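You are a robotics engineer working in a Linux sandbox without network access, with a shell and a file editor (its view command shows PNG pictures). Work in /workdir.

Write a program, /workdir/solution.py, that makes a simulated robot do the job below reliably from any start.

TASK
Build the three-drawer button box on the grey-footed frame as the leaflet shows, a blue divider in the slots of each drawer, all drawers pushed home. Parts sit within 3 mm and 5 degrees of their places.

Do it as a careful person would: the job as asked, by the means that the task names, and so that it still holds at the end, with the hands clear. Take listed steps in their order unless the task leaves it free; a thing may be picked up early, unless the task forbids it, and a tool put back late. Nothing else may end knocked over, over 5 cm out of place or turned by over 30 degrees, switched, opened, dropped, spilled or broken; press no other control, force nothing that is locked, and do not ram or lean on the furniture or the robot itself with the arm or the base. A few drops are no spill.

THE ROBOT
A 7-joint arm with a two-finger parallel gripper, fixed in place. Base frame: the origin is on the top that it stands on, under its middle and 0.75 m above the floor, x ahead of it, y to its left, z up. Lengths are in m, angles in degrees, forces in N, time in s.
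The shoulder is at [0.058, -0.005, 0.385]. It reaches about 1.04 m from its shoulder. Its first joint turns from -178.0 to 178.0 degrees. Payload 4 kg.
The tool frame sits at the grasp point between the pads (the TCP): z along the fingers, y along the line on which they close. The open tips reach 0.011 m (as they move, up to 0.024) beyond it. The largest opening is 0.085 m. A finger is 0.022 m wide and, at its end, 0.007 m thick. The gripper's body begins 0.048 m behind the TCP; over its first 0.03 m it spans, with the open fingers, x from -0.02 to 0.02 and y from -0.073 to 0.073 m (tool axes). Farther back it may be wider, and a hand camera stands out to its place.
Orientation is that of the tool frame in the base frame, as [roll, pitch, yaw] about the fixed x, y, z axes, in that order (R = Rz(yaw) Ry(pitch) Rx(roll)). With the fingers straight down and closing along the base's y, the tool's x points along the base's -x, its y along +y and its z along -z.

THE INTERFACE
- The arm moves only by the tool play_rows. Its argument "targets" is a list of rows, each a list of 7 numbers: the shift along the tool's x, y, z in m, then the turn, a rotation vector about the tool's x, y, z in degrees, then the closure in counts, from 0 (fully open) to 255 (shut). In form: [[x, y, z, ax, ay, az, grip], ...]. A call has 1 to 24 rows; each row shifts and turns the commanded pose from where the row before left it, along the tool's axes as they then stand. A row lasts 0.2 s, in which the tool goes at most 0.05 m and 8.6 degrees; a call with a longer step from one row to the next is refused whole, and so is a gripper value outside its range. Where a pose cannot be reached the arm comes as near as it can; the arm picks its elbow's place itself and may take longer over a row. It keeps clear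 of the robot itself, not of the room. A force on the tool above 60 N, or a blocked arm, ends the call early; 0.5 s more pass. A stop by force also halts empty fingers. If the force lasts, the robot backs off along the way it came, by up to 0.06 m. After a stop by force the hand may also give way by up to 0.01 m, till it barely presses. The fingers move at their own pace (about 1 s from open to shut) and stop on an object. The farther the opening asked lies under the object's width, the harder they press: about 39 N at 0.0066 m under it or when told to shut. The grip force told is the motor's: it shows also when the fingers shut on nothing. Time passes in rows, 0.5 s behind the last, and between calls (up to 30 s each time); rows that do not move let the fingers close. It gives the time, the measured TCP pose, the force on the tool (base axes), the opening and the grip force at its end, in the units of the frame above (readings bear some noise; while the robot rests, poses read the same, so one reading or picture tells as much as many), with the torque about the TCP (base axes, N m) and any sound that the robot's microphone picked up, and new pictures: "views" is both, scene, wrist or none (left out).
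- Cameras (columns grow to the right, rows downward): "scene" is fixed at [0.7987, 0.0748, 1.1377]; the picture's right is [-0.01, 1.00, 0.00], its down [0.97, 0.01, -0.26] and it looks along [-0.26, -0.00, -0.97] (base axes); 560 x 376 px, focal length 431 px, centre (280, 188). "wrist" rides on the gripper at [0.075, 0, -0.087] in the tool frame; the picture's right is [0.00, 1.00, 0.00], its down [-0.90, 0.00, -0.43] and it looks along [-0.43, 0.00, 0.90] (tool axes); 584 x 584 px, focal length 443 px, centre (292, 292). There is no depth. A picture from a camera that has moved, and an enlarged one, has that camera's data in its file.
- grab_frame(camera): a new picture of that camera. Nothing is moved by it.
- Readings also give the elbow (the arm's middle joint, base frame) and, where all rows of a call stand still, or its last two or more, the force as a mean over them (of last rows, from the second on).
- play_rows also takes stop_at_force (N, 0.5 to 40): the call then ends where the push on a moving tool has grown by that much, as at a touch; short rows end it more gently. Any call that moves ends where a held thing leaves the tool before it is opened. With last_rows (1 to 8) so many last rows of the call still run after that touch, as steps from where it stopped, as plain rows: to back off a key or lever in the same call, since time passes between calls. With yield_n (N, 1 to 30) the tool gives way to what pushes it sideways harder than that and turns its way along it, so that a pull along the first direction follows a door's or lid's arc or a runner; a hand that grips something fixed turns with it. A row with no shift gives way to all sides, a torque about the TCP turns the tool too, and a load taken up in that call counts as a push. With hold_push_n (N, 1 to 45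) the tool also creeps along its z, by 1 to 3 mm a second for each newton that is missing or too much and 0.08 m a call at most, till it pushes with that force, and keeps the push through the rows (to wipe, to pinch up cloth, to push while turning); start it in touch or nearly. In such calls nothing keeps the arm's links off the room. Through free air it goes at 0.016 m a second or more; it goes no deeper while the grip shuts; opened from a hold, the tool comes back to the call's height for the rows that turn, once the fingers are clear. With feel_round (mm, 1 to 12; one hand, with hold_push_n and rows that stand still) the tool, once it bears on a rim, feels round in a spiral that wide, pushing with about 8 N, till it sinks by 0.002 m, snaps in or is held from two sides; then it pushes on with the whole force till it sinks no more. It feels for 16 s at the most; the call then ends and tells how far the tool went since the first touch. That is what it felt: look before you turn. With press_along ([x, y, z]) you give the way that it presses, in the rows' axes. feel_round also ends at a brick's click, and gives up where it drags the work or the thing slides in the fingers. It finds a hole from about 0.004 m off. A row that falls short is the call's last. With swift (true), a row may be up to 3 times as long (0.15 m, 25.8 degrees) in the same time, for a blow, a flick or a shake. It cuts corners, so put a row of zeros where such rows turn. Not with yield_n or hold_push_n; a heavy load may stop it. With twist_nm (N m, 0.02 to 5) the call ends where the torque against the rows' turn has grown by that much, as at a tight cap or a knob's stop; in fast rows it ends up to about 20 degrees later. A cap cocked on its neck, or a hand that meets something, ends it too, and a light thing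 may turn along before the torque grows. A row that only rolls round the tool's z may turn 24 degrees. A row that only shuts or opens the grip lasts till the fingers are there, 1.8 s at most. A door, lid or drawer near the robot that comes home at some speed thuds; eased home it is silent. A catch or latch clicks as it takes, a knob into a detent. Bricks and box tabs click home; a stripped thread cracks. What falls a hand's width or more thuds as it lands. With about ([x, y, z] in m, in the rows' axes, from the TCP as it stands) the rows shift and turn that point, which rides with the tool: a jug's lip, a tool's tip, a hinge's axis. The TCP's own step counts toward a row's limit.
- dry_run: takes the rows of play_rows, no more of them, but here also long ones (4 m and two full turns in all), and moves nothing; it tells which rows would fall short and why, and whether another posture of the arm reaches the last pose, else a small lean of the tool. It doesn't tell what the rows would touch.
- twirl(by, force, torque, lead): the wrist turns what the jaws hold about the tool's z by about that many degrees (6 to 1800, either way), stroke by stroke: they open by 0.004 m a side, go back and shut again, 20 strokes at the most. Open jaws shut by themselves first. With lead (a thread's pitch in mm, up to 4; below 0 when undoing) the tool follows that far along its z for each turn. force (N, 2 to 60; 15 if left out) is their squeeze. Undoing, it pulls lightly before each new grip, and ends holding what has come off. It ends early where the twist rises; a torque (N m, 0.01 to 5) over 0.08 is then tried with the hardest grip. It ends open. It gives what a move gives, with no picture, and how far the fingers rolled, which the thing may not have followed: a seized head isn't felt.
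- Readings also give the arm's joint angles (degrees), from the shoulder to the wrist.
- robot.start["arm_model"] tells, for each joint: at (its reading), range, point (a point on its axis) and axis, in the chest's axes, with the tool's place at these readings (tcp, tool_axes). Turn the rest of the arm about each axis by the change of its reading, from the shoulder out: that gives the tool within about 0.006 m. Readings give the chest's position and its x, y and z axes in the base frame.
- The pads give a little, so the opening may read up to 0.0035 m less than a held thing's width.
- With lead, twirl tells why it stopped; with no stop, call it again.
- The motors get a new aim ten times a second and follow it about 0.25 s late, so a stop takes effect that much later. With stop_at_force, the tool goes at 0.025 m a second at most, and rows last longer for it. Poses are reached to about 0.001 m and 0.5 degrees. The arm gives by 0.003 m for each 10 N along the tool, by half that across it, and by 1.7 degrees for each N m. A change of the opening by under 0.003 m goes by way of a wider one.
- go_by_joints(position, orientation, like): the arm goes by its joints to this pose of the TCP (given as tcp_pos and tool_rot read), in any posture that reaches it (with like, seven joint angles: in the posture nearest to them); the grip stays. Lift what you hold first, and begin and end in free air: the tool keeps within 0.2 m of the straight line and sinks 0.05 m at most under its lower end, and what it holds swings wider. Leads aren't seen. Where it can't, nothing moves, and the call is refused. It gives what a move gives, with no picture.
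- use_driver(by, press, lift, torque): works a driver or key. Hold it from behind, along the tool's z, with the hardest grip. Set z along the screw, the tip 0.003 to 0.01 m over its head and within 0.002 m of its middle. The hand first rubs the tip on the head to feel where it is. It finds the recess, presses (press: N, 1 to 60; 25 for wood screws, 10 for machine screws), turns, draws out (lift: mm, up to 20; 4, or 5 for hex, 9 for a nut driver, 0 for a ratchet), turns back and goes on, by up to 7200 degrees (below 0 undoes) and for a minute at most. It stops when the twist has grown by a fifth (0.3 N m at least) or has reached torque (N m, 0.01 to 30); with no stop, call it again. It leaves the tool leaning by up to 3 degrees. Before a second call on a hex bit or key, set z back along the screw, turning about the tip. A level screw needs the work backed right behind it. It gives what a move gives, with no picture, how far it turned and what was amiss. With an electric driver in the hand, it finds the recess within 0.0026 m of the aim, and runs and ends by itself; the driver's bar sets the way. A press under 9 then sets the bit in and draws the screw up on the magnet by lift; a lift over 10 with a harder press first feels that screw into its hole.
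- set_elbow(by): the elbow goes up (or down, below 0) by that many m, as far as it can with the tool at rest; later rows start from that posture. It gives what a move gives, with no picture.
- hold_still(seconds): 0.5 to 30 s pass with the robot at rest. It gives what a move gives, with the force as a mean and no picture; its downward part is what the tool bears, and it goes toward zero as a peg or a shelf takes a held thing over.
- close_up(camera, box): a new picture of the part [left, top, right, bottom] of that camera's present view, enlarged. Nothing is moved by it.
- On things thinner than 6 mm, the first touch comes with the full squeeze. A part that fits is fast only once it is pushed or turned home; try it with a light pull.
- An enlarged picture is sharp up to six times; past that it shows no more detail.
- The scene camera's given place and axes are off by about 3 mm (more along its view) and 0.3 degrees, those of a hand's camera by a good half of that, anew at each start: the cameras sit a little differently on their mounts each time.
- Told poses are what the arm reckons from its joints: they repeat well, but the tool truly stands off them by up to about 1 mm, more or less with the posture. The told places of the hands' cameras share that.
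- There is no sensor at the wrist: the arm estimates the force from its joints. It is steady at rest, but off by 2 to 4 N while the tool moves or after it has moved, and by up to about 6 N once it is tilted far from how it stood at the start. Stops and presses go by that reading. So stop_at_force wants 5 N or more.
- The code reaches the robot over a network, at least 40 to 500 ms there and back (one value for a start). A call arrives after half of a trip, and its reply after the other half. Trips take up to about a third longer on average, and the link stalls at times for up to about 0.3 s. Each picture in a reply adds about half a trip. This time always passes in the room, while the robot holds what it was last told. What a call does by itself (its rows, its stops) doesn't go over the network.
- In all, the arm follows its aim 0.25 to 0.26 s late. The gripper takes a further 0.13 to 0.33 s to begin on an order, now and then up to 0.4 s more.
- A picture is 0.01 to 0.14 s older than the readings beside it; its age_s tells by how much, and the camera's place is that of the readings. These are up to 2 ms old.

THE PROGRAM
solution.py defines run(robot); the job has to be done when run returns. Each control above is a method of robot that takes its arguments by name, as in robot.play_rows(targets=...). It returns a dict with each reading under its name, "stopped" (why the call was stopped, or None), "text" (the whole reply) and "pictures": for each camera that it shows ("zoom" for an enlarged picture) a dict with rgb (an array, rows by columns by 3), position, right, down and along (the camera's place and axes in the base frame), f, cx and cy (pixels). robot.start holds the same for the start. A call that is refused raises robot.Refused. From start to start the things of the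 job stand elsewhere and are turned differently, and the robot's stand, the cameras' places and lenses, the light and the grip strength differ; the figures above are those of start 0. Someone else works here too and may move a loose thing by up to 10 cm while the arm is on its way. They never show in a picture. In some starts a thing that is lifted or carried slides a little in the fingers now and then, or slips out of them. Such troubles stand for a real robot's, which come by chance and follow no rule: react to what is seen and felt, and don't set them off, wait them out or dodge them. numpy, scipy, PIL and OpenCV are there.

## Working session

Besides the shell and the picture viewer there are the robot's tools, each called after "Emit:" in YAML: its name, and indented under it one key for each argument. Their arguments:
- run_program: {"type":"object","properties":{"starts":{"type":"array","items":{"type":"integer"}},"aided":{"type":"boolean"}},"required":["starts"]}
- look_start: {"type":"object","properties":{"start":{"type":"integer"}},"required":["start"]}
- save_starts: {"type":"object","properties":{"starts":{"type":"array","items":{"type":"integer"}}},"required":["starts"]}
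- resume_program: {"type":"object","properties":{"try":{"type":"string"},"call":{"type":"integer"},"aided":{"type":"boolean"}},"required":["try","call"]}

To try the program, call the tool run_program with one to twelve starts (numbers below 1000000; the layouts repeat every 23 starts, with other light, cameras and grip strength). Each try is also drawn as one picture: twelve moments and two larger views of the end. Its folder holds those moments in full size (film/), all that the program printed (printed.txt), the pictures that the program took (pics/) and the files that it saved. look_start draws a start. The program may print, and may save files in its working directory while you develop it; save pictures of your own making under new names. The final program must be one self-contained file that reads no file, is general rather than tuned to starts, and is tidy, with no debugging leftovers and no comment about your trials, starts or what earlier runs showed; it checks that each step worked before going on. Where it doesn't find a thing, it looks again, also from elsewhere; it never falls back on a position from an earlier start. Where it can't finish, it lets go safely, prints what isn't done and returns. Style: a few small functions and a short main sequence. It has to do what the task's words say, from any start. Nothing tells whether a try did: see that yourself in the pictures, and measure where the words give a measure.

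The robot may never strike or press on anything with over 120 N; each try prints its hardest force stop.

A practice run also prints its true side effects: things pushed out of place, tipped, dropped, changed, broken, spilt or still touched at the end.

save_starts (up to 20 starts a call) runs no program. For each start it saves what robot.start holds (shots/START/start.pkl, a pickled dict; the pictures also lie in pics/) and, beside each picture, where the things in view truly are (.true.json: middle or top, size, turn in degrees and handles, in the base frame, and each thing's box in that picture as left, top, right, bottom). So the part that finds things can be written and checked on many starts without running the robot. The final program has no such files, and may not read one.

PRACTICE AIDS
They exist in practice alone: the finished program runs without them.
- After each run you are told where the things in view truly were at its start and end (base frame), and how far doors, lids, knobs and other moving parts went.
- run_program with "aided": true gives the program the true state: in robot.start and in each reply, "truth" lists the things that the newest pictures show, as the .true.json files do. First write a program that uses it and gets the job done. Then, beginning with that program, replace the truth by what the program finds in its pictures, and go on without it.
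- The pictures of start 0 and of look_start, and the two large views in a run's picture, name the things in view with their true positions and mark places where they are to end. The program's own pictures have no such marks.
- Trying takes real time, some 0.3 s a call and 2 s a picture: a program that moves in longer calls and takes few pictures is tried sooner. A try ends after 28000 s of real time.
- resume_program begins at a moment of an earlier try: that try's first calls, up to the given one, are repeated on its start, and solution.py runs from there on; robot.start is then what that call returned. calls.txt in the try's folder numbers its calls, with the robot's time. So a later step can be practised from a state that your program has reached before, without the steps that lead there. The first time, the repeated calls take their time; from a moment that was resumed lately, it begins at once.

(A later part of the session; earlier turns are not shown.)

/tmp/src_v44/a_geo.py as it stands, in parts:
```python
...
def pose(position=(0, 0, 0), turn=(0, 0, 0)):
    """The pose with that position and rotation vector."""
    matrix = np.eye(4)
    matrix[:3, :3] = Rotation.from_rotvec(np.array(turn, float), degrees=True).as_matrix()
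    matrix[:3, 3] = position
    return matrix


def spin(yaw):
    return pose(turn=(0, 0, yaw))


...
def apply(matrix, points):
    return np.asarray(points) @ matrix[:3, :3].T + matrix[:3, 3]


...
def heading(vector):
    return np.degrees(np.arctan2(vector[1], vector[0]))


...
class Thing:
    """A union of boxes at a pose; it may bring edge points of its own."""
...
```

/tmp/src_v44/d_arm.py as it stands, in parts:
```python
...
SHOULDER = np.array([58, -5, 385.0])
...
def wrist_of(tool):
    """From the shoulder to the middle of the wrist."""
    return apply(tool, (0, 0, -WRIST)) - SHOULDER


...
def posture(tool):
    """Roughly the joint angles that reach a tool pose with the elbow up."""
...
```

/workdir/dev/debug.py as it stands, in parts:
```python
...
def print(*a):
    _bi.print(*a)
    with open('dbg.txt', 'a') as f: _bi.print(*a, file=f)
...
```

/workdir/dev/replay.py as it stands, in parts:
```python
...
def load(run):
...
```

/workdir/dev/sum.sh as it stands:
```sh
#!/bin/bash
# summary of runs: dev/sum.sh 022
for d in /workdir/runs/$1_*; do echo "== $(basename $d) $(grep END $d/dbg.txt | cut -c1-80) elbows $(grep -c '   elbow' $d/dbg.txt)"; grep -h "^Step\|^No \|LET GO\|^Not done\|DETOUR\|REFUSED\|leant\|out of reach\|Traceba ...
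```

Emit:
run_program:
  starts: [72,73,74,75,76,77,78,79,80,81,82,83]

```text
start 72: the program ran to its end; ended at 827 s after 410 calls; force stops 0; side effects: none; picture: runs/046_start72/film.png
truly, at the start (base frame, m): grey-footed drawer frame middle [0.428, 0.247, 0.033], turned 158.0 degrees; white drawer frame middle [0.298, 0.115, 0.029], turned 35.0 degrees; white drawer frame middle [0.484, 0.016, 0.029], turned 16.0 degrees; white top tray middle [0.29, -0.166, 0.013], turned 97.0 degrees; frosted drawer middle [0.565, 0.429, 0.022], turned 55.0 degrees; blue divider middle [0.677, 0.462, 0.025], turned 45.0 degrees; frosted drawer middle [0.702, 0.293, 0.022], turned -145.0 degrees; blue divider middle [0.705, 0.49, 0.025], turned 45.0 degrees; frosted drawer middle [0.629, 0.143, 0.022], turned 58.0 degrees; blue divider middle [0.733, 0.518, 0.025], turned 45.0 degrees
truly, at the end (base frame, m): grey-footed drawer frame middle [0.427, 0.246, 0.033], turned 158.0 degrees; white drawer frame middle [0.427, 0.248, 0.137], turned 158.0 degrees; white drawer frame middle [0.427, 0.248, 0.087], turned 158.0 degrees; white top tray middle [0.428, 0.247, 0.171], turned 158.0 degrees; frosted drawer middle [0.432, 0.256, 0.134], turned 158.0 degrees; leaflet middle [0.404, 0.594, 0.133], turned 39.0 degrees
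Step 1: the drawer has moved in the fingers
Step 3: the frame has moved in the fingers
Step 6: the frame has moved in the fingers
Step 8: the divider did not go home
Step 8: the drawer is not where it was
Step 7: the drawer has come out
Step 9: stopped in row 15: the held thing left the tool; the commanded pose is now the measured one

start 73: the program ran to its end; ended at 898 s after 472 calls; force stops 0; side effects: none; picture: runs/046_start73/film.png
truly, at the start (base frame, m): grey-footed drawer frame middle [0.392, 0.12, 0.033], turned -108.0 degrees; white drawer frame middle [0.268, -0.062, 0.029], turned 17.0 degrees; white drawer frame middle [0.437, -0.124, 0.029], turned 44.0 degrees; white top tray middle [0.146, -0.268, 0.013], turned -76.0 degrees; frosted drawer middle [0.493, 0.265, 0.022], turned 50.0 degrees; blue divider middle [0.606, 0.32, 0.025], turned 45.0 degrees; frosted drawer middle [0.653, 0.133, 0.022], turned 52.0 degrees; blue divider middle [0.634, 0.349, 0.025], turned 45.0 degrees; frosted drawer middle [0.789, 0.265, 0.022], turned 100.0 degrees; blue divider middle [0.663, 0.377, 0.025], turned 45.0 degrees; leaflet middle [0.293, 0.393, 0.133], turned 48.0 degrees
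truly, at the end (base frame, m): grey-footed drawer frame middle [0.393, 0.119, 0.033], turned -109.0 degrees; white drawer frame middle [0.392, 0.119, 0.137], turned -108.0 degrees; white drawer frame middle [0.392, 0.119, 0.087], turned -108.0 degrees; white top tray middle [0.392, 0.119, 0.171], turned 72.0 degrees; frosted drawer middle [0.382, 0.123, 0.134], turned -108.0 degrees; leaflet middle [0.293, 0.393, 0.133], turned 48.0 degrees
Step 5: stopped in row 4: the held thing left the tool; the commanded pose is now the measured one
No divider can be taken as things lie
solution.py:1650: UserWarning: Gimbal lock detected. Setting third angle to zero since it is not possible to uniquely determine all angles.
  _S['job'] = job; _p(name, show(job, *a, **k)); return f(job, *a, **k)
Step 6: the frame is not where it was
Step 6: the frame has moved in the fingers
Step 8: stopped in row 11: the arm was blocked (forearm on something outside); the commanded pose is now the measured one
Step 8: stopped in row 8: the held thing left the tool; the commanded pose is now the measured one
No divider can be taken as things lie
Step 9: stopped in row 15: the held thing left the tool; the commanded pose is now the measured one

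start 74: the program ran to its end; ended at 562 s after 285 calls; force stops 0; side effects: none; picture: runs/046_start74/film.png
truly, at the start (base frame, m): grey-footed drawer frame middle [0.36, 0.121, 0.033], turned 37.0 degrees; white drawer frame middle [0.221, -0.052, 0.029], turned 43.0 degrees; white drawer frame middle [0.373, -0.113, 0.029], turned 137.0 degrees; white top tray middle [0.266, -0.25, 0.013], turned 126.0 degrees; frosted drawer middle [0.512, 0.248, 0.022], turned -98.0 degrees; blue divider middle [0.606, 0.32, 0.025], turned 45.0 degrees; frosted drawer middle [0.548, -0.028, 0.022], turned -33.0 degrees; blue divider middle [0.634, 0.349, 0.025], turned 45.0 degrees; frosted drawer middle [0.814, 0.335, 0.022], turned 135.0 degrees; blue divider middle [0.662, 0.377, 0.025], turned 45.0 degrees
truly, at the end (base frame, m): grey-footed drawer frame middle [0.359, 0.123, 0.033], turned 37.0 degrees; white drawer frame middle [0.36, 0.121, 0.137], turned 36.0 degrees; white drawer frame middle [0.36, 0.121, 0.087], turned 37.0 degrees; white top tray middle [0.36, 0.122, 0.171], turned -144.0 degrees; frosted drawer middle [0.366, 0.113, 0.084], turned 37.0 degrees; blue divider middle [0.36, 0.12, 0.034], turned -143.0 degrees; frosted drawer middle [0.366, 0.113, 0.034], turned 37.0 degrees; blue divider middle [0.36, 0.12, 0.084], turned 37.0 degrees; frosted drawer middle [0.365, 0.113, 0.134], turned 36.0 degrees; blue divider middle [0.36, 0.121, 0.134], turned 37.0 degrees; leaflet middle [0.311, 0.396, 0.133], turned 36.0 degrees
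Step 6: the frame has moved in the fingers

start 75: the program ran to its end; ended at 545 s after 288 calls; force stops 0; side effects: none; picture: runs/046_start75/film.png
truly, at the start (base frame, m): grey-footed drawer frame middle [0.386, 0.148, 0.033], turned 132.0 degrees; white drawer frame middle [0.268, 0.005, 0.029], turned 48.0 degrees; white drawer frame middle [0.401, -0.147, 0.029], turned 118.0 degrees; white top tray middle [0.21, -0.254, 0.013], turned 65.0 degrees; frosted drawer middle [0.542, 0.224, 0.022], turned 118.0 degrees; blue divider middle [0.606, 0.32, 0.025], turned 45.0 degrees; frosted drawer middle [0.523, -0.034, 0.022], turned -152.0 degrees; blue divider middle [0.634, 0.349, 0.025], turned 45.0 degrees; frosted drawer middle [0.773, 0.25, 0.022], turned 169.0 degrees; blue divider middle [0.662, 0.377, 0.025], turned 45.0 degrees
truly, at the end (base frame, m): grey-footed drawer frame middle [0.385, 0.147, 0.033], turned 132.0 degrees; white drawer frame middle [0.386, 0.149, 0.137], turned 132.0 degrees; white drawer frame middle [0.386, 0.148, 0.087], turned 132.0 degrees; white top tray middle [0.386, 0.149, 0.171], turned 132.0 degrees; frosted drawer middle [0.394, 0.155, 0.034], turned 132.0 degrees; frosted drawer middle [0.393, 0.155, 0.084], turned 133.0 degrees; frosted drawer middle [0.393, 0.155, 0.134], turned 132.0 degrees; leaflet middle [0.288, 0.431, 0.133], turned 44.0 degrees
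Step 3: the frame has moved in the fingers
Step 4: stopped in row 8: the held thing left the tool; the commanded pose is now the measured one

start 76: the program ran to its end; ended at 697 s after 369 calls; force stops 0; side effects: none; picture: runs/046_start76/film.png
truly, at the start (base frame, m): grey-footed drawer frame middle [0.439, 0.035, 0.033], turned -118.0 degrees; white drawer frame middle [0.282, 0.152, 0.029], turned -84.0 degrees; white drawer frame middle [0.306, -0.125, 0.029], turned 128.0 degrees; white top tray middle [0.109, -0.225, 0.013], turned 85.0 degrees; frosted drawer middle [0.4, 0.283, 0.022], turned 54.0 degrees; blue divider middle [0.535, 0.391, 0.025], turned 45.0 degrees; frosted drawer middle [0.629, 0.177, 0.022], turned 82.0 degrees; blue divider middle [0.564, 0.419, 0.025], turned 45.0 degrees; frosted drawer middle [0.757, 0.387, 0.022], turned -27.0 degrees; blue divider middle [0.592, 0.448, 0.025], turned 45.0 degrees
truly, at the end (base frame, m): grey-footed drawer frame middle [0.442, 0.033, 0.033], turned -118.0 degrees; white drawer frame middle [0.44, 0.034, 0.087], turned -118.0 degrees; white drawer frame middle [0.441, 0.034, 0.137], turned -118.0 degrees; white top tray middle [0.441, 0.033, 0.171], turned -118.0 degrees; frosted drawer middle [0.432, 0.039, 0.134], turned -118.0 degrees; blue divider middle [0.44, 0.034, 0.134], turned 62.0 degrees
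Step 2: the divider did not go home
Step 2: the divider did not go home
Step 2: the divider did not go home
Step 7: stopped in row 13: the held thing left the tool; the commanded pose is now the measured one
Step 7: the drawer has moved in the fingers
Step 9: the tray has moved in the fingers

start 77: the program ran to its end; ended at 540 s after 291 calls; force stops 0; side effects: none; picture: runs/046_start77/film.png
truly, at the start (base frame, m): grey-footed drawer frame middle [0.537, 0.243, 0.033], turned -172.0 degrees; white drawer frame middle [0.767, 0.118, 0.029], turned 156.0 degrees; white drawer frame middle [0.569, 0.411, 0.029], turned -81.0 degrees; white top tray middle [0.794, 0.375, 0.013], turned -138.0 degrees; frosted drawer middle [0.37, 0.176, 0.022], turned 90.0 degrees; blue divider middle [0.245, 0.202, 0.025], turned 180.0 degrees; frosted drawer middle [0.35, 0.372, 0.022], turned -68.0 degrees; blue divider middle [0.205, 0.202, 0.025], turned 180.0 degrees; frosted drawer middle [0.096, 0.368, 0.022], turned -75.0 degrees; blue divider middle [0.165, 0.202, 0.025], turned 180.0 degrees
truly, at the end (base frame, m): grey-footed drawer frame middle [0.538, 0.243, 0.033], turned -172.0 degrees; white drawer frame middle [0.538, 0.244, 0.087], turned -172.0 degrees; white drawer frame middle [0.538, 0.244, 0.137], turned -172.0 degrees; white top tray middle [0.538, 0.244, 0.171], turned -172.0 degrees; frosted drawer middle [0.538, 0.255, 0.134], turned -172.0 degrees; blue divider middle [0.539, 0.245, 0.084], turned -172.0 degrees; frosted drawer middle [0.537, 0.255, 0.034], turned -172.0 degrees; blue divider middle [0.538, 0.245, 0.034], turned -172.0 degrees; frosted drawer middle [0.537, 0.254, 0.084], turned -172.0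 degrees; blue divider middle [0.539, 0.245, 0.134], turned -172.0 degrees; leaflet middle [0.414, -0.067, 0.133], turned -168.0 degrees
Step 9: the tray did not go home
Step 9: the tray did not go home
Step 9: the tray did not go home

start 78: the program ran to its end; ended at 746 s after 361 calls; force stops 0; side effects: none; picture: runs/046_start78/film.png
truly, at the start (base frame, m): grey-footed drawer frame middle [0.275, 0.317, 0.033], turned -72.0 degrees; white drawer frame middle [0.266, 0.133, 0.029], turned -10.0 degrees; white drawer frame middle [0.452, 0.216, 0.029], turned 101.0 degrees; white top tray middle [0.29, -0.051, 0.013], turned 68.0 degrees; frosted drawer middle [0.266, 0.503, 0.022], turned 111.0 degrees; blue divider middle [0.252, 0.655, 0.025], turned 90.0 degrees; frosted drawer middle [0.44, 0.515, 0.022], turned -18.0 degrees; blue divider middle [0.252, 0.695, 0.025], turned 90.0 degrees; frosted drawer middle [0.394, 0.743, 0.022], turned -9.0 degrees; blue divider middle [0.252, 0.735, 0.025], turned 90.0 degrees
truly, at the end (base frame, m): grey-footed drawer frame middle [0.276, 0.318, 0.033], turned -72.0 degrees; white drawer frame middle [0.275, 0.317, 0.137], turned -72.0 degrees; white drawer frame middle [0.275, 0.317, 0.087], turned -72.0 degrees; white top tray middle [0.275, 0.317, 0.171], turned 108.0 degrees
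Step 8: stopped in row 9: the held thing left the tool; the commanded pose is now the measured one
Step 8: the fingers did not close on the divider as they should
Step 9: stopped in row 14: the held thing left the tool; the commanded pose is now the measured one

start 79: the program ran to its end; ended at 1032 s after 466 calls; force stops 0; side effects: none; picture: runs/046_start79/film.png
truly, at the start (base frame, m): grey-footed drawer frame middle [0.38, 0.095, 0.033], turned 18.0 degrees; white drawer frame middle [0.241, -0.051, 0.029], turned 62.0 degrees; white drawer frame middle [0.443, -0.124, 0.029], turned 54.0 degrees; white top tray middle [0.126, -0.308, 0.013], turned -107.0 degrees; frosted drawer middle [0.494, 0.222, 0.022], turned 40.0 degrees; blue divider middle [0.606, 0.32, 0.025], turned 45.0 degrees; frosted drawer middle [0.563, 0.005, 0.022], turned -160.0 degrees; blue divider middle [0.634, 0.349, 0.025], turned 45.0 degrees; frosted drawer middle [0.724, 0.213, 0.022], turned -53.0 degrees; blue divider middle [0.663, 0.377, 0.025], turned 45.0 degrees; leaflet middle [0.397, 0.418, 0.133], turned 46.0 degrees
truly, at the end (base frame, m): grey-footed drawer frame middle [0.381, 0.097, 0.033], turned 18.0 degrees; white drawer frame middle [0.381, 0.096, 0.137], turned 18.0 degrees; white drawer frame middle [0.381, 0.095, 0.087], turned 18.0 degrees; white top tray middle [0.381, 0.096, 0.171], turned 18.0 degrees; frosted drawer middle [0.385, 0.086, 0.084], turned 18.0 degrees; frosted drawer middle [0.384, 0.086, 0.134], turned 18.0 degrees; frosted drawer middle [0.385, 0.086, 0.034], turned 18.0 degrees; leaflet middle [0.397, 0.418, 0.133], turned 46.0 degrees
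Step 2: stopped in row 13: the held thing left the tool; the commanded pose is now the measured one
No divider can be taken as things lie
solution.py:1650: UserWarning: Gimbal lock detected. Setting third angle to zero since it is not possible to uniquely determine all angles.
  _S['job'] = job; _p(name, show(job, *a, **k)); return f(job, *a, **k)
Step 3: the fingers did not close on the frame as they should
Step 6: the frame has moved in the fingers
Step 7: stopped in row 9: the held thing left the tool; the commanded pose is now the measured one
Step 8: the divider lies otherwise than it seemed
Step 9: stopped in row 20: the held thing left the tool; the commanded pose is now the measured one
Step 9: the tray has moved in the fingers
Step 9: the part has slipped out

start 80: the program ran to its end; ended at 550 s after 283 calls; force stops 0; side effects: none; picture: runs/046_start80/film.png
truly, at the start (base frame, m): grey-footed drawer frame middle [0.616, 0.125, 0.033], turned 6.0 degrees; white drawer frame middle [0.824, 0.132, 0.029], turned 173.0 degrees; white drawer frame middle [0.693, 0.309, 0.029], turned -135.0 degrees; white top tray middle [0.951, 0.325, 0.013], turned -33.0 degrees; frosted drawer middle [0.436, 0.157, 0.022], turned 3.0 degrees; blue divider middle [0.295, 0.152, 0.025], turned 180.0 degrees; frosted drawer middle [0.485, 0.349, 0.022], turned -178.0 degrees; blue divider middle [0.255, 0.152, 0.025], turned 180.0 degrees; frosted drawer middle [0.257, 0.331, 0.022], turned 118.0 degrees; blue divider middle [0.215, 0.152, 0.025], turned 180.0 degrees
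truly, at the end (base frame, m): grey-footed drawer frame middle [0.616, 0.127, 0.033], turned 6.0 degrees; white drawer frame middle [0.616, 0.126, 0.087], turned 6.0 degrees; white drawer frame middle [0.617, 0.126, 0.137], turned 6.0 degrees; white top tray middle [0.616, 0.126, 0.171], turned 6.0 degrees; frosted drawer middle [0.618, 0.116, 0.134], turned 6.0 degrees; leaflet middle [0.515, -0.119, 0.133], turned -164.0 degrees
Step 3: the frame is not where it was

start 81: the program ran to its end; ended at 694 s after 315 calls; force stops 0; side effects: none; picture: runs/046_start81/film.png
truly, at the start (base frame, m): grey-footed drawer frame middle [0.4, 0.295, 0.033], turned 99.0 degrees; white drawer frame middle [0.2, 0.078, 0.029], turned 102.0 degrees; white drawer frame middle [0.393, 0.099, 0.029], turned 178.0 degrees; white top tray middle [0.428, -0.111, 0.013], turned -63.0 degrees; frosted drawer middle [0.256, 0.485, 0.022], turned 90.0 degrees; blue divider middle [0.252, 0.605, 0.025], turned 90.0 degrees; frosted drawer middle [0.425, 0.482, 0.022], turned 177.0 degrees; blue divider middle [0.252, 0.645, 0.025], turned 90.0 degrees; frosted drawer middle [0.416, 0.7, 0.022], turned 154.0 degrees; blue divider middle [0.252, 0.685, 0.025], turned 90.0 degrees; leaflet middle [0.048, 0.455, 0.133], turned 98.0 degrees
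truly, at the end (base frame, m): grey-footed drawer frame middle [0.399, 0.295, 0.033], turned 99.0 degrees; white drawer frame middle [0.401, 0.296, 0.137], turned 100.0 degrees; white drawer frame middle [0.401, 0.296, 0.087], turned 99.0 degrees; white top tray middle [0.401, 0.296, 0.171], turned 100.0 degrees; frosted drawer middle [0.411, 0.297, 0.084], turned 99.0 degrees; frosted drawer middle [0.411, 0.296, 0.034], turned 99.0 degrees; frosted drawer middle [0.41, 0.298, 0.134], turned 100.0 degrees
Step 3: the frame did not go home
Step 6: the frame has moved in the fingers
Step 7: the drawer has moved in the fingers

start 82: the program ran to its end; ended at 533 s after 285 calls; force stops 0; side effects: none; picture: runs/046_start82/film.png
truly, at the start (base frame, m): grey-footed drawer frame middle [0.383, 0.143, 0.033], turned -51.0 degrees; white drawer frame middle [0.297, 0.001, 0.029], turned 38.0 degrees; white drawer frame middle [0.448, -0.086, 0.029], turned -148.0 degrees; white top tray middle [0.155, -0.174, 0.013], turned -146.0 degrees; frosted drawer middle [0.49, 0.309, 0.022], turned 145.0 degrees; blue divider middle [0.606, 0.32, 0.025], turned 45.0 degrees; frosted drawer middle [0.594, 0.098, 0.022], turned -163.0 degrees; blue divider middle [0.634, 0.349, 0.025], turned 45.0 degrees; frosted drawer middle [0.768, 0.216, 0.022], turned 59.0 degrees; blue divider middle [0.662, 0.377, 0.025], turned 45.0 degrees
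truly, at the end (base frame, m): grey-footed drawer frame middle [0.384, 0.143, 0.033], turned -50.0 degrees; white drawer frame middle [0.383, 0.142, 0.087], turned -51.0 degrees; white drawer frame middle [0.383, 0.142, 0.137], turned -51.0 degrees; white top tray middle [0.383, 0.142, 0.171], turned 129.0 degrees; frosted drawer middle [0.375, 0.135, 0.084], turned -51.0 degrees; blue divider middle [0.382, 0.141, 0.034], turned 129.0 degrees; frosted drawer middle [0.375, 0.135, 0.034], turned -51.0 degrees; blue divider middle [0.383, 0.141, 0.084], turned -51.0 degrees; frosted drawer middle [0.375, 0.136, 0.134], turned -51.0 degrees; blue divider middle [0.383, 0.142, 0.134], turned -51.0 degrees; leaflet middle [0.282, 0.361, 0.133], turned 43.0 degrees
Step 2: the divider did not go home

start 83: the program ran to its end; ended at 511 s after 288 calls; force stops 0; side effects: none; picture: runs/046_start83/film.png
truly, at the start (base frame, m): grey-footed drawer frame middle [0.256, 0.29, 0.033], turned -104.0 degrees; white drawer frame middle [0.227, 0.08, 0.029], turned 76.0 degrees; white drawer frame middle [0.44, 0.237, 0.029], turned -15.0 degrees; white top tray middle [0.465, -0.052, 0.013], turned 94.0 degrees; frosted drawer middle [0.273, 0.492, 0.022], turned -70.0 degrees; blue divider middle [0.252, 0.605, 0.025], turned 90.0 degrees; frosted drawer middle [0.455, 0.573, 0.022], turned -83.0 degrees; blue divider middle [0.252, 0.645, 0.025], turned 90.0 degrees; frosted drawer middle [0.215, 0.789, 0.022], turned -53.0 degrees; blue divider middle [0.252, 0.685, 0.025], turned 90.0 degrees; leaflet middle [-0.008, 0.458, 0.133], turned 77.0 degrees
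truly, at the end (base frame, m): grey-footed drawer frame middle [0.258, 0.29, 0.033], turned -103.0 degrees; white drawer frame middle [0.257, 0.29, 0.137], turned -103.0 degrees; white drawer frame middle [0.257, 0.29, 0.087], turned -103.0 degrees; white top tray middle [0.257, 0.291, 0.171], turned -103.0 degrees; frosted drawer middle [0.248, 0.294, 0.134], turned -103.0 degrees; blue divider middle [0.257, 0.292, 0.134], turned -103.0 degrees; leaflet middle [-0.008, 0.458, 0.133], turned 77.0 degrees
Step 4: the drawer has moved in the fingers
Step 7: the fingers did not close on the drawer as they should
```

```bash
cd /workdir && dev/sum.sh 046 | grep "==" ; grep -B25 -A25 "arm was blocked" runs/046_start73/dbg.txt | cut -c1-260 | head -80
```

```text
== 046_start72 [ 826.9 c410] END real 1082 done 9 elbows 8
== 046_start73 [ 897.6 c472] END real 1125 done 9 elbows 15
== 046_start74 [ 562.2 c285] END real 757 done 9 elbows 6
== 046_start75 [ 544.9 c288] END real 752 done 9 elbows 6
== 046_start76 [ 697.0 c369] END real 892 done 9 elbows 9
== 046_start77 [ 539.4 c291] END real 760 done 9 elbows 6
== 046_start78 [ 745.6 c361] END real 932 done 9 elbows 14
== 046_start79 [1031.8 c466] END real 1246 done 9 elbows 13
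== 046_start80 [ 549.9 c283] END real 732 done 9 elbows 10
== 046_start81 [ 693.6 c315] END real 905 done 9 elbows 6
== 046_start82 [ 532.6 c285] END real 778 done 9 elbows 10
== 046_start83 [ 511.4 c288] END real 730 done 9 elbows 7
[ 581.0 c311]    v67 fetch drawer share 0.86 n 168 d [ 0.  0. -0.] [-0.18, 0.0, -0.1] [533.6  37.7  -0.5] yaw 135.40 tilt 0.04,0.08
[ 581.0 c311]    v67 fetch drawer share 0.85 n 205 d [-0.   0.  -0.2] [0.24, 0.21, 0.1] [533.7  37.8  -0.3] yaw 135.30 tilt -0.17,-0.16
[ 582.5 c312] insert drawer pull 30 misses 0 w 2.9 joints [ 18.2  52.6  10.4  96.3 -16.   32.5 -42.9]
[ 591.7 c317]    v68 in_hand drawer share 0.92 n 183 d [-0.   0.1  0. ] [-0.02, -0.0, -0.01]  
[ 591.7 c317]    v68 sight frame share 0.94 n 113 d [-0.4 -0.4 -0.3] [-0.03, 0.08, 0.03] [392.2 119.9 107.3] yaw -108.55 tilt -0.30,0.05
[ 595.8 c320]    v69 in_hand drawer share 0.94 n 183 d [-0.  0.  0.] [0.02, -0.0, -0.02]  
[ 609.3 c325]    ease 60 left [ 0.8  0.5 -1.7] [-0.1 -0.1  0.1] F [-4.4, 0.3, 2.6]
[ 610.1 c326]    v70 in_hand drawer share 0.94 n 183 d [-0.  -0.1 -0. ] [0.09, -0.0, -0.05]  
[ 610.1 c326]    insert error drawer 1.2 [ 0.5 -0.   0.6] [-0.2  0.1  0.1]
[ 610.1 c326] let_go [391.  119.7 111.9] yaw -108.41 tilt -0.37,-0.15 joints [ 11.4  26.8 -12.  135.1  16.2  19.3  34. ] ideal [ 21.8  26.2   0.  134.8   0.   18.9  49.7]
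[ 615.7 c330]    v71 sight drawer share 0.92 n 458 d [ 0.   0.3 -0.1] [0.04, -0.05, 0.06] [391.3 119.6 111.8] yaw -108.35 tilt -0.33,-0.11
[ 615.7 c330]    v71 refresh frame share 0.96 n 195 d [0.4 0.3 0.3] [-0.0, -0.05, 0.17] [392.3 119.4 107.6] yaw -108.38 tilt -0.25,0.05
[ 615.7 c330]    confirm error drawer 0.3 [ 0.2 -0.  -0.1] [0. 0. 0.]
[ 615.7 c330] attempt 7 divider
[ 615.7 c330] fetch divider [833.  433.1  17. ] yaw -72.23 tilt -57.29,-0.01 at [-21.    9.9  19. ] down [ 0.7  0.2 -0.7] roll 0 w 38 dip 0 cost 19.2 joints [ -1.2  16.2 -19.7 120.9   7.6  43.9  48.2] DETOUR to [625.  360.9  21.6] yaw 122.91 tilt -57.30,-0.01
[ 625.4 c334]    v72 sight divider share 0.95 n 198 d [14.  -1.8 -0.7] [-0.21, -0.08, -0.1] [835.  432.9   3. ] yaw -50.33 tilt -57.30,-0.11
[ 625.4 c334]    v72 free divider share 0.97 surplus 102 mid [830.  451.5   1.4] up [-1.0, -0.02, 0.04]
[ 625.4 c334]    v72 fallen divider share 0.97 surplus 103 blue 0.95 mid [829.3 450.8   3.7] low 2.1 up [-1.0, -0.0, -0.0]
[ 625.4 c334]    fetch error divider 13.5 [13.4 -1.3 -0.9] [-0.2 -0.3 -0. ]
[ 631.8 c337]    ease 34 left [-0.4 -0.5 -1.6] [ 0. -0. -0.] F [-2.3, -0.9, 4.5]
[ 635.9 c340] set_down w 38.0
[ 641.8 c342]    ease 46 left [-2.2 -0.9 -2.9] [0.1 0.1 0.4] F [-3.1, -0.7, 6.3]
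[ 641.8 c342] let_go [625.  360.9  21.6] yaw 122.91 tilt -57.30,-0.01 joints [ 20.5  65.3 -11.8 103.   11.2 -30.3  11.9] ideal [ 29.1  64.3   0.  102.5   0.  -30.6  16. ]
[ 643.4 c343] attempt 7 divider
[ 643.4 c343] fetch divider [625.  360.9  21.6] yaw 122.91 tilt -57.30,-0.01 at [ 0.   9.9 53.7] down [ 0.9  0.1 -0.5] roll 0 w 3 dip 16 cost 14.3 joints [ 20.5  65.3 -11.8 103.   11.2 -30.3  11.9] DETOUR to [476. 268.   0.] yaw 90.00 tilt 0.00,0.00
[ 648.2 c344]    STOP stopped in row 11: the arm was blocked (forearm on something [-2.5, -0.8, 0.8] [0.5691, 0.4032, 0.1663] [81.0, 61.8, 38.2, 108.8, -44.1, -24.9, 37.2]
[ 648.2 c344]    TEXT ['the forearm leant on something, up to 62 N']
Step 8: stopped in row 11: the arm was blocked (forearm on something outside); the commanded pose is now the measured one
[ 648.2 c344] recover put_back False w 52.8
[ 649.1 c345] attempt 7 divider
[ 649.1 c345] fetch divider [625.  360.9  21.6] yaw 122.91 tilt -57.30,-0.01 at [ 0.   9.9 53.7] down [ 0.9  0.1 -0.5] roll 0 w 3 dip 16 cost 17.3 joints [ 81.   61.8  38.2 108.8 -44.1 -24.9  37.2] DETOUR to [476. 268.   0.] yaw 90.00 tilt 0.00,0.00
[ 651.5 c346]    TEXT ['the forearm leant on something, up to 30 N']
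[ 653.1 c347]    elbow [68.8, 60.5, 17.1, 107.4, -53.3, -40.2, 56.2]
[ 655.0 c349]    v73 sight divider share 0.95 n 126 d [ 1.  -2.9 -0.2] [-0.22, -0.07, -0.04] [627.2 362.9  20.6] yaw 113.51 tilt -57.30,-0.05
[ 655.0 c349]    v73 free divider share 0.96 surplus 64 mid [613.7 376.2  20.7] up [-1.0, -0.01, 0.0]
[ 655.0 c349]    v73 fallen divider share 0.95 surplus 63 blue 0.84 mid [613.8 376.3  20.6] low 19.1 up [-1.0, -0.0, 0.0]
[ 655.0 c349]    fetch error divider 3.1 [ 1.  -2.9 -0.2] [-0.2 -0.  -0. ]
[ 663.2 c352]    ease 36 left [0.2 0.2 0.2] [-0.1 -0.1 -0.3] F [-3.0, 1.0, 0.5]
[ 666.1 c354] set_down w 3.1
[ 678.9 c358]    ease 139 left [-0.2  0.4 -1.8] [-0.1 -0.6  0.2] F [-2.5, 2.4, 3.1]
[ 678.9 c358] let_go [476. 268.   0.] yaw 90.00 tilt 0.00,0.00 joints [ 56.3  62.1   1.4 126.6 -48.5 -50.1 -10.2] ideal [ 55.6  62.1   0.  125.6   0.  -37.9 -55.3]
[ 680.1 c359] attempt 7 divider
[ 680.1 c359] fetch divider [476. 268.   0.] yaw 90.00 tilt 0.00,0.00 at [ 0.  0. 41.] down [-0. -0. -1.] roll 0 w 3 dip 0 cost 1.2 joints [ 56.1  62.    1.4 126.2 -48.9 -49.3 -10. ]
[ 685.6 c361]    elbow [31.8, 45.6, -18.0, 78.5, -164.8, -58.5, 127.6]
[ 687.8 c363]    v74 sight divider share 0.92 n 218 d [-0.6 -0.5 -0.8] [0.04, 0.15, -0.45] [476.5 267.4  -0.8] yaw 89.55 tilt -0.15,0.04
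[ 687.8 c363]    fetch error divider 1.4 [-0.6 -0.5 -0.8] [ 0.   0.1 -0.5]
[ 691.1 c365]    elbow [21.5, 52.1, -18.0, 96.2, -155.2, -35.6, 126.1]
[ 693.9 c366]    ease 41 left [-0.3  0.6  0.1] [-0.  -0.   0.4] F [0.2, 0.5, 2.3]
[ 696.6 c368] insert divider pull 0 misses 0 w 2.9 joints [  19.9   55.2  -20.5   96.1 -149.4  -34.5  121.8]
[ 699.1 c369]    STOP stopped in row 8: the held thing left the tool; the commande [0.9, -1.4, -0.3] [0.4616, 0.2387, 0.2401] [9.5, 36.5, -33.0, 94.8, -157.5, -56.3, 125.8]
[ 699.1 c369]    TEXT ['heard: thud']
Step 8: stopped in row 8: the held thing left the tool; the commanded pose is now the measured one
[ 699.1 c369] recover put_back False w 0.0
```

View /workdir/runs/046_start73/film.png

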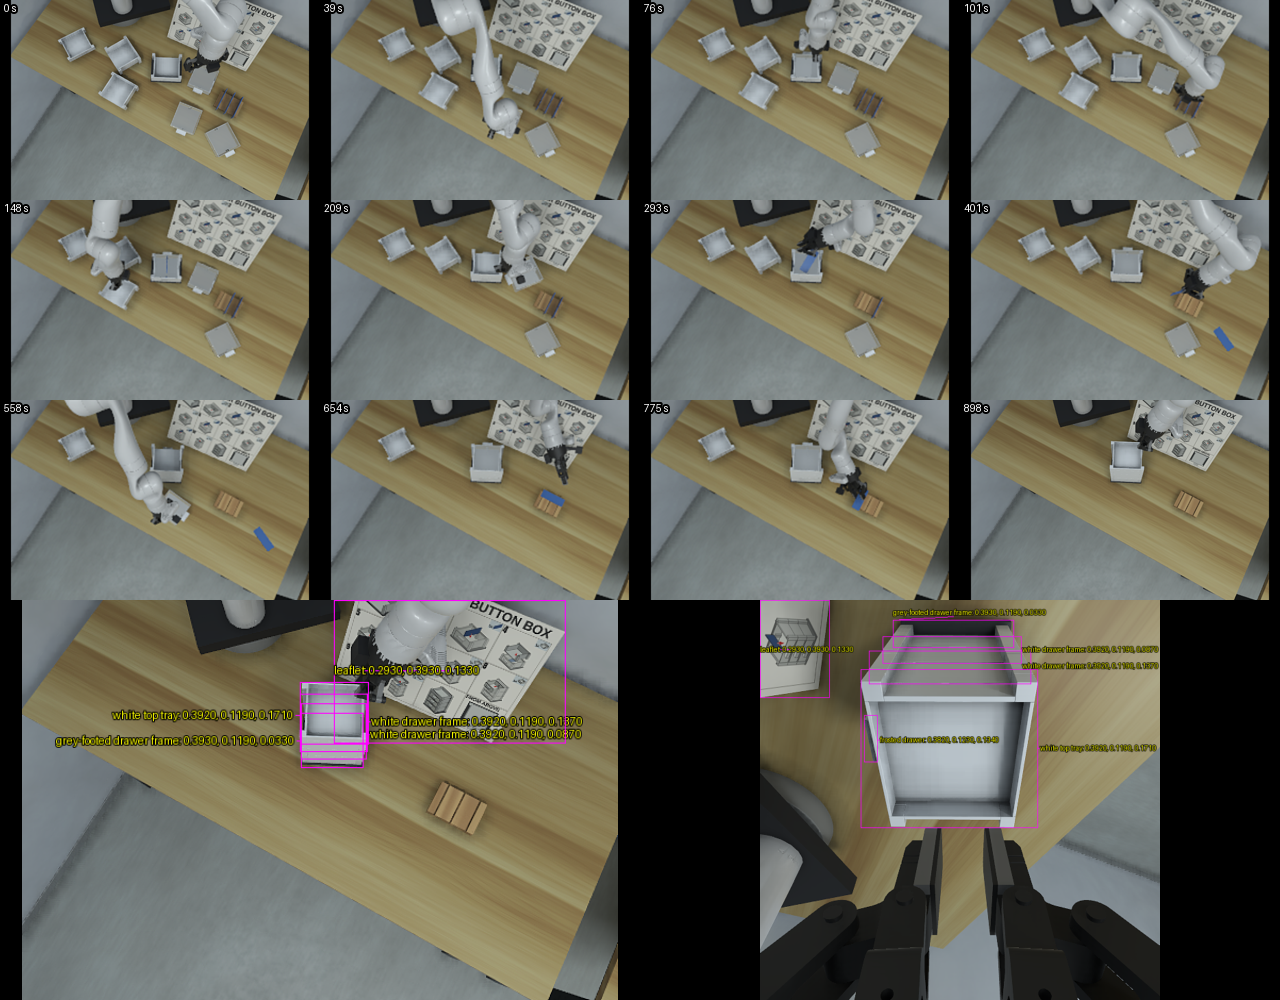

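```bash
cd /workdir && cat dev/load.py; cat > /tmp/t1.py <<'EOF'
import pickle, glob, sys, numpy as np
exec(''.join(open(f).read() for f in sorted(glob.glob('/workdir/src/*.py'))))
np.set_printoptions(suppress=True, precision=1, linewidth=200)
d = '/workdir/runs/046_start73'
start, log = pickle.load(open(d+'/log.pkl','rb'))
st = pickle.load(open(d+'/state343.pkl','rb'))[0]
fixed = {k: Thing(*v) for k, v in st['fixed'].items()}
print(fixed['corner'].pose, fixed['corner'].boxes)
for n in range(338, 364):
    name, kw, r = log[n]
    if 'tcp_pos' in r:
        T = pose(1000*np.array(r['tcp_pos'])); T[:3,:3] = Rotation.from_euler('xyz', r['tool_rot'], degrees=True).as_matrix()
        e = 1000*np.array(r['elbow']); w = wrist_of(T)+SHOULDER
        c = inv(fixed['corner'].pose)
        print(n+1, name, len(kw.get('targets',[])), 'tcp', T[:3,3], 'down', T[:3,2].round(2), 'elbow', e, 'wrist', w, 'elbow_loc', apply(c, e), 'wrist_loc', apply(c, w), np.array(r['joint angles']), posture(T), 'side', apply(spin(-heading(wrist_of(T))), e - SHOULDER)[1].round())
EOF
python3 /tmp/t1.py
```

```text
import glob,pickle,json,time,sys
for _f in sorted(glob.glob('/workdir/src/*.py')): exec(compile(open(_f).read(),_f,'exec'))
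np.set_printoptions(suppress=True,precision=1,linewidth=200)
KN={'grey-footed drawer frame':'base','white drawer frame':'frame','white top tray':'tray','frosted drawer':'drawer','blue divider':'divider'}
[[  0.7  -0.7   0.  302.4]
 [  0.7   0.7   0.  392.2]
 [  0.    0.    1.    0. ]
 [  0.    0.    0.    1. ]] [[[ -884.2   150.      0. ]
  [ 2000.    900.   2000. ]]

 [[-2000.  -2000.      0. ]
  [ -884.2   900.   2000. ]]]
339 play_rows 1 tcp [820.5 449.   24.1] down [ 0.7  0.2 -0.7] elbow [364.  290.  412.9] wrist [608.9 387.4 241.4] elbow_loc [ -28.3 -116.   412.9] wrist_loc [ 214.1 -219.5  241.4] [ 44.5  85.8  30.2  43.  -22.3  12.9 -16.9] [ 35.5  84.9   0.   40.2   0.   11.1 -19.3] side 63.0
340 play_rows 4 tcp [819.8 448.7  42.6] down [ 0.7  0.2 -0.7] elbow [362.2 288.7 429. ] wrist [608.6 387.2 260.3] elbow_loc [ -30.5 -115.6  429. ] wrist_loc [ 213.7 -219.4  260.3] [ 44.6  83.5  29.6  44.7 -21.9  13.3 -16.1] [ 35.5  82.6   0.   42.    0.   11.7 -19.3] side 63.0
341 play_rows 10 tcp [604.4 367.7  85.7] down [ 0.5  0.5 -0.7] elbow [402.  117.1 599.9] wrist [449.8 213.3 304.9] elbow_loc [-123.2 -265.4  599.9] wrist_loc [ -21.5 -230.8  304.9] [ 19.7  59.4 -13.  105.4  10.7 -26.8  10.9] [ 29.1  58.3   0.  105.    0.  -27.1  15.4] side -61.0
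342 play_rows 13 tcp [607.1 368.6  42.3] down [ 0.5  0.5 -0.7] elbow [419.2 128.9 562. ] wrist [452.2 214.6 261.5] elbow_loc [-102.7 -269.2  562. ] wrist_loc [ -18.9 -231.6  261.5] [ 20.5  65.3 -11.8 103.   11.2 -30.3  11.9] [ 29.1  64.3   0.  102.5   0.  -30.6  16. ] side -59.0
343 play_rows 1 tcp [607.  368.5  42.2] down [ 0.5  0.5 -0.7] elbow [419.2 128.9 562. ] wrist [452.1 214.5 261.4] elbow_loc [-102.7 -269.2  562. ] wrist_loc [ -19.1 -231.6  261.4] [ 20.5  65.3 -11.8 103.   11.2 -30.3  11.9] [ 29.1  64.3   0.  102.5   0.  -30.6  16. ] side -59.0
344 play_rows 11 tcp [569.1 403.2 166.3] down [ 0.8  0.1 -0.5] elbow [125.1 366.8 580.1] wrist [305.3 362.  322.9] elbow_loc [-143.7  106.9  580.1] wrist_loc [-19.2 -23.6 322.9] [ 81.   61.8  38.2 108.8 -44.1 -24.9  37.2] [ 56.   55.6   0.  106.7   0.  -31.6 -13.3] side 152.0
345 play_rows 2 tcp [569.1 403.2 166.2] down [ 0.8  0.1 -0.5] elbow [125.1 366.8 580.1] wrist [305.3 362.  322.8] elbow_loc [-143.7  106.9  580.1] wrist_loc [-19.2 -23.6 322.8] [ 81.   61.8  38.2 108.8 -44.1 -24.9  37.2] [ 56.   55.7   0.  106.7   0.  -31.6 -13.3] side 152.0
346 play_rows 4 tcp [562.9 411.2 141.5] down [ 0.9  0.1 -0.5] elbow [123.9 379.  556.1] wrist [297.9 366.3 294.9] elbow_loc [-135.9  116.4  556.1] wrist_loc [-21.4 -15.2 294.9] [ 81.5  65.4  36.9 107.9 -44.5 -27.4  36. ] [ 57.1  59.4   0.  105.9   0.  -35.1 -13.2] side 153.0
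347 set_elbow 0 tcp [560.9 411.8 138.3] down [ 0.8  0.1 -0.5] elbow [198.  340.2 591.1] wrist [296.8 367.1 293.4] elbow_loc [-110.7   36.6  591.1] wrist_loc [-21.7 -14.  293.4] [ 68.8  60.5  17.1 107.4 -53.3 -40.2  56.2] [ 57.3  59.6   0.  105.8   0.  -34.7 -12.5] side 69.0
348 play_rows 3 tcp [560.8 411.5 137.9] down [ 0.8  0.1 -0.5] elbow [198.2 339.9 590.1] wrist [296.7 366.8 293. ] elbow_loc [-110.8   36.3  590.1] wrist_loc [-21.9 -14.1 293. ] [ 68.8  60.5  17.2 107.4 -53.2 -40.2  56.1] [ 57.3  59.7   0.  105.8   0.  -34.8 -12.5] side 68.0
349 play_rows 1 tcp [560.8 411.5 138. ] down [ 0.8  0.1 -0.5] elbow [198.2 339.9 590.1] wrist [296.7 366.8 293.1] elbow_loc [-110.8   36.3  590.1] wrist_loc [-21.9 -14.1 293.1] [ 68.8  60.5  17.2 107.4 -53.2 -40.1  56.1] [ 57.3  59.7   0.  105.9   0.  -34.8 -12.5] side 68.0
350 play_rows 6 tcp [584.9 389.8  82.7] down [ 0.9  0.1 -0.5] elbow [236.9 349.  540.1] wrist [320.2 344.4 236.6] elbow_loc [-76.9  15.5 540.1] wrist_loc [-21.  -46.6 236.6] [ 63.9  68.2  15.9 105.3 -45.4 -44.4  49. ] [ 53.1  67.3   0.  103.8   0.  -42.9  -8.1] side 69.0
351 play_rows 1 tcp [584.9 389.7  82.8] down [ 0.8  0.1 -0.5] elbow [236.9 349.  540.1] wrist [320.3 344.5 236.8] elbow_loc [-76.9  15.5 540.1] wrist_loc [-20.9 -46.5 236.8] [ 63.9  68.2  15.9 105.3 -45.4 -44.4  49. ] [ 53.1  67.3   0.  103.8   0.  -42.8  -8. ] side 69.0
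352 play_rows 21 tcp [597.9 377.7  51.7] down [ 0.8  0.1 -0.5] elbow [262.  346.2 512. ] wrist [334.1 331.  206.7] elbow_loc [-61.1  -4.2 512. ] wrist_loc [-20.6 -65.8 206.7] [ 60.5  72.1  14.6 103.4 -41.5 -46.7  46. ] [ 50.6  71.4   0.  102.    0.  -46.1  -5.7] side 65.0
353 play_rows 1 tcp [599.7 376.7  54.6] down [ 0.9  0.1 -0.5] elbow [261.1 347.1 512.9] wrist [334.5 330.9 207.5] elbow_loc [-61.1  -2.9 512.9] wrist_loc [-20.4 -66.1 207.5] [ 60.8  72.1  14.9 103.4 -42.  -46.9  46.3] [ 50.5  71.3   0.  102.    0.  -46.5  -6. ] side 67.0
354 play_rows 4 tcp [598.2 378.1  72.1] down [ 0.8  0.1 -0.5] elbow [256.9 342.1 531.9] wrist [334.5 330.9 227.1] elbow_loc [-67.6  -3.5 531.9] wrist_loc [-20.4 -66.2 227.1] [ 60.9  69.4  15.2 104.9 -41.6 -45.6  46.8] [ 50.5  68.6   0.  103.5   0.  -44.9  -5.6] side 67.0
355 play_rows 13 tcp [481.6 280.4 192.3] down [ 0.7 -0.  -0.7] elbow [190.1 230.9 711.9] wrist [261.  280.9 409.4] elbow_loc [-193.3  -35.3  711.9] wrist_loc [-107.8  -49.9  409.4] [ 61.8  38.9  10.3 126.4 -67.2 -32.2  23.1] [ 54.6  39.    0.  125.2   0.  -14.6 -49.7] side 29.0
356 play_rows 3 tcp [465.5 267.8 191.5] down [ 0.7  0.  -0.7] elbow [192.  220.9 717. ] wrist [247.  266.5 410.7] elbow_loc [-199.   -43.8  717. ] wrist_loc [-127.9  -50.2  410.7] [ 60.4  37.7   7.6 130.  -64.9 -34.5  13.2] [ 55.2  38.    0.  128.8   0.  -16.6 -54.9] side 19.0
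357 play_rows 24 tcp [465.3 267.3  96. ] down [ 0.7  0.  -0.7] elbow [252.9 285.  627. ] wrist [245.3 266.8 313.7] elbow_loc [-110.7  -41.2  627. ] wrist_loc [-128.8  -48.7  313.7] [ 56.8  54.7   2.3 128.7 -51.4 -45.9  -5.3] [ 55.4  54.8   0.  127.7   0.  -32.4 -55.2] side 4.0
358 play_rows 12 tcp [466.  267.6  54.4] down [ 0.7  0.  -0.7] elbow [270.8 305.9 580.9] wrist [244.5 267.  270.6] elbow_loc [-83.2 -39.  580.9] wrist_loc [-129.3  -48.1  270.6] [ 56.3  62.1   1.4 126.6 -48.5 -50.1 -10.2] [ 55.6  62.1   0.  125.6   0.  -37.9 -55.3] side 0.0
359 play_rows 1 tcp [466.  267.8  52.9] down [ 0.7 -0.  -0.7] elbow [271.9 306.  581.9] wrist [246.  268.4 270.6] elbow_loc [-82.4 -39.7 581.9] wrist_loc [-127.2  -48.1  270.6] [ 56.1  62.    1.4 126.2 -48.9 -49.3 -10. ] [ 55.5  62.    0.  125.3   0.  -37.  -55.7] side -0.0
360 play_rows 13 tcp [475.  368.7 207.6] down [-0. -0. -1.] elbow [352.  120.  662.9] wrist [475.5 369.8 517.1] elbow_loc [-156.6 -228.1  662.9] wrist_loc [ 107.  -138.   517.1] [  23.5   49.1  -34.7   78.  -150.8  -62.   117.7] [ 41.9  44.5   0.   77.7   0.   58.  -41.5] side -103.0
361 set_elbow 0 tcp [475.1 368.3 207.4] down [ 0. -0. -1.] elbow [317.  153.1 680.9] wrist [475.1 369.4 516.9] elbow_loc [-158.1 -180.   680.9] wrist_loc [ 106.4 -137.9  516.9] [  31.8   45.6  -18.    78.5 -164.8  -58.5  127.6] [ 41.9  44.5   0.   77.9   0.   57.8 -41.5] side -55.0
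362 play_rows 4 tcp [475.8 367.9 126.4] down [-0. -0. -1.] elbow [363.  151.9 633.9] wrist [475.8 369.  435.9] elbow_loc [-126.4 -213.2  633.9] wrist_loc [ 106.7 -138.7  435.9] [  27.7   54.1  -25.6   81.6 -152.9  -50.7  118.4] [ 41.8  51.3   0.   81.1   0.   47.7 -42. ] side -87.0
363 play_rows 1 tcp [476.  368.  126.7] down [-0. -0. -1.] elbow [363.  151.9 633.9] wrist [476.  369.1 436.2] elbow_loc [-126.4 -213.2  633.9] wrist_loc [ 106.9 -138.8  436.2] [  27.7   54.1  -25.6   81.6 -152.9  -50.6  118.4] [ 41.8  51.3   0.   81.    0.   47.8 -42. ] side -86.0
364 play_rows 7 tcp [476.9 267.7  81.7] down [ 0. -0. -1.] elbow [381.1  99.2 639. ] wrist [476.4 267.7 391.2] elbow_loc [-150.7 -263.4  639. ] wrist_loc [  35.7 -211.   391.2] [  18.1   53.3  -23.6   96.1 -148.1  -37.4  120.4] [ 33.1  50.5   0.   95.7   0.   33.7 -33.6] side -89.0
```

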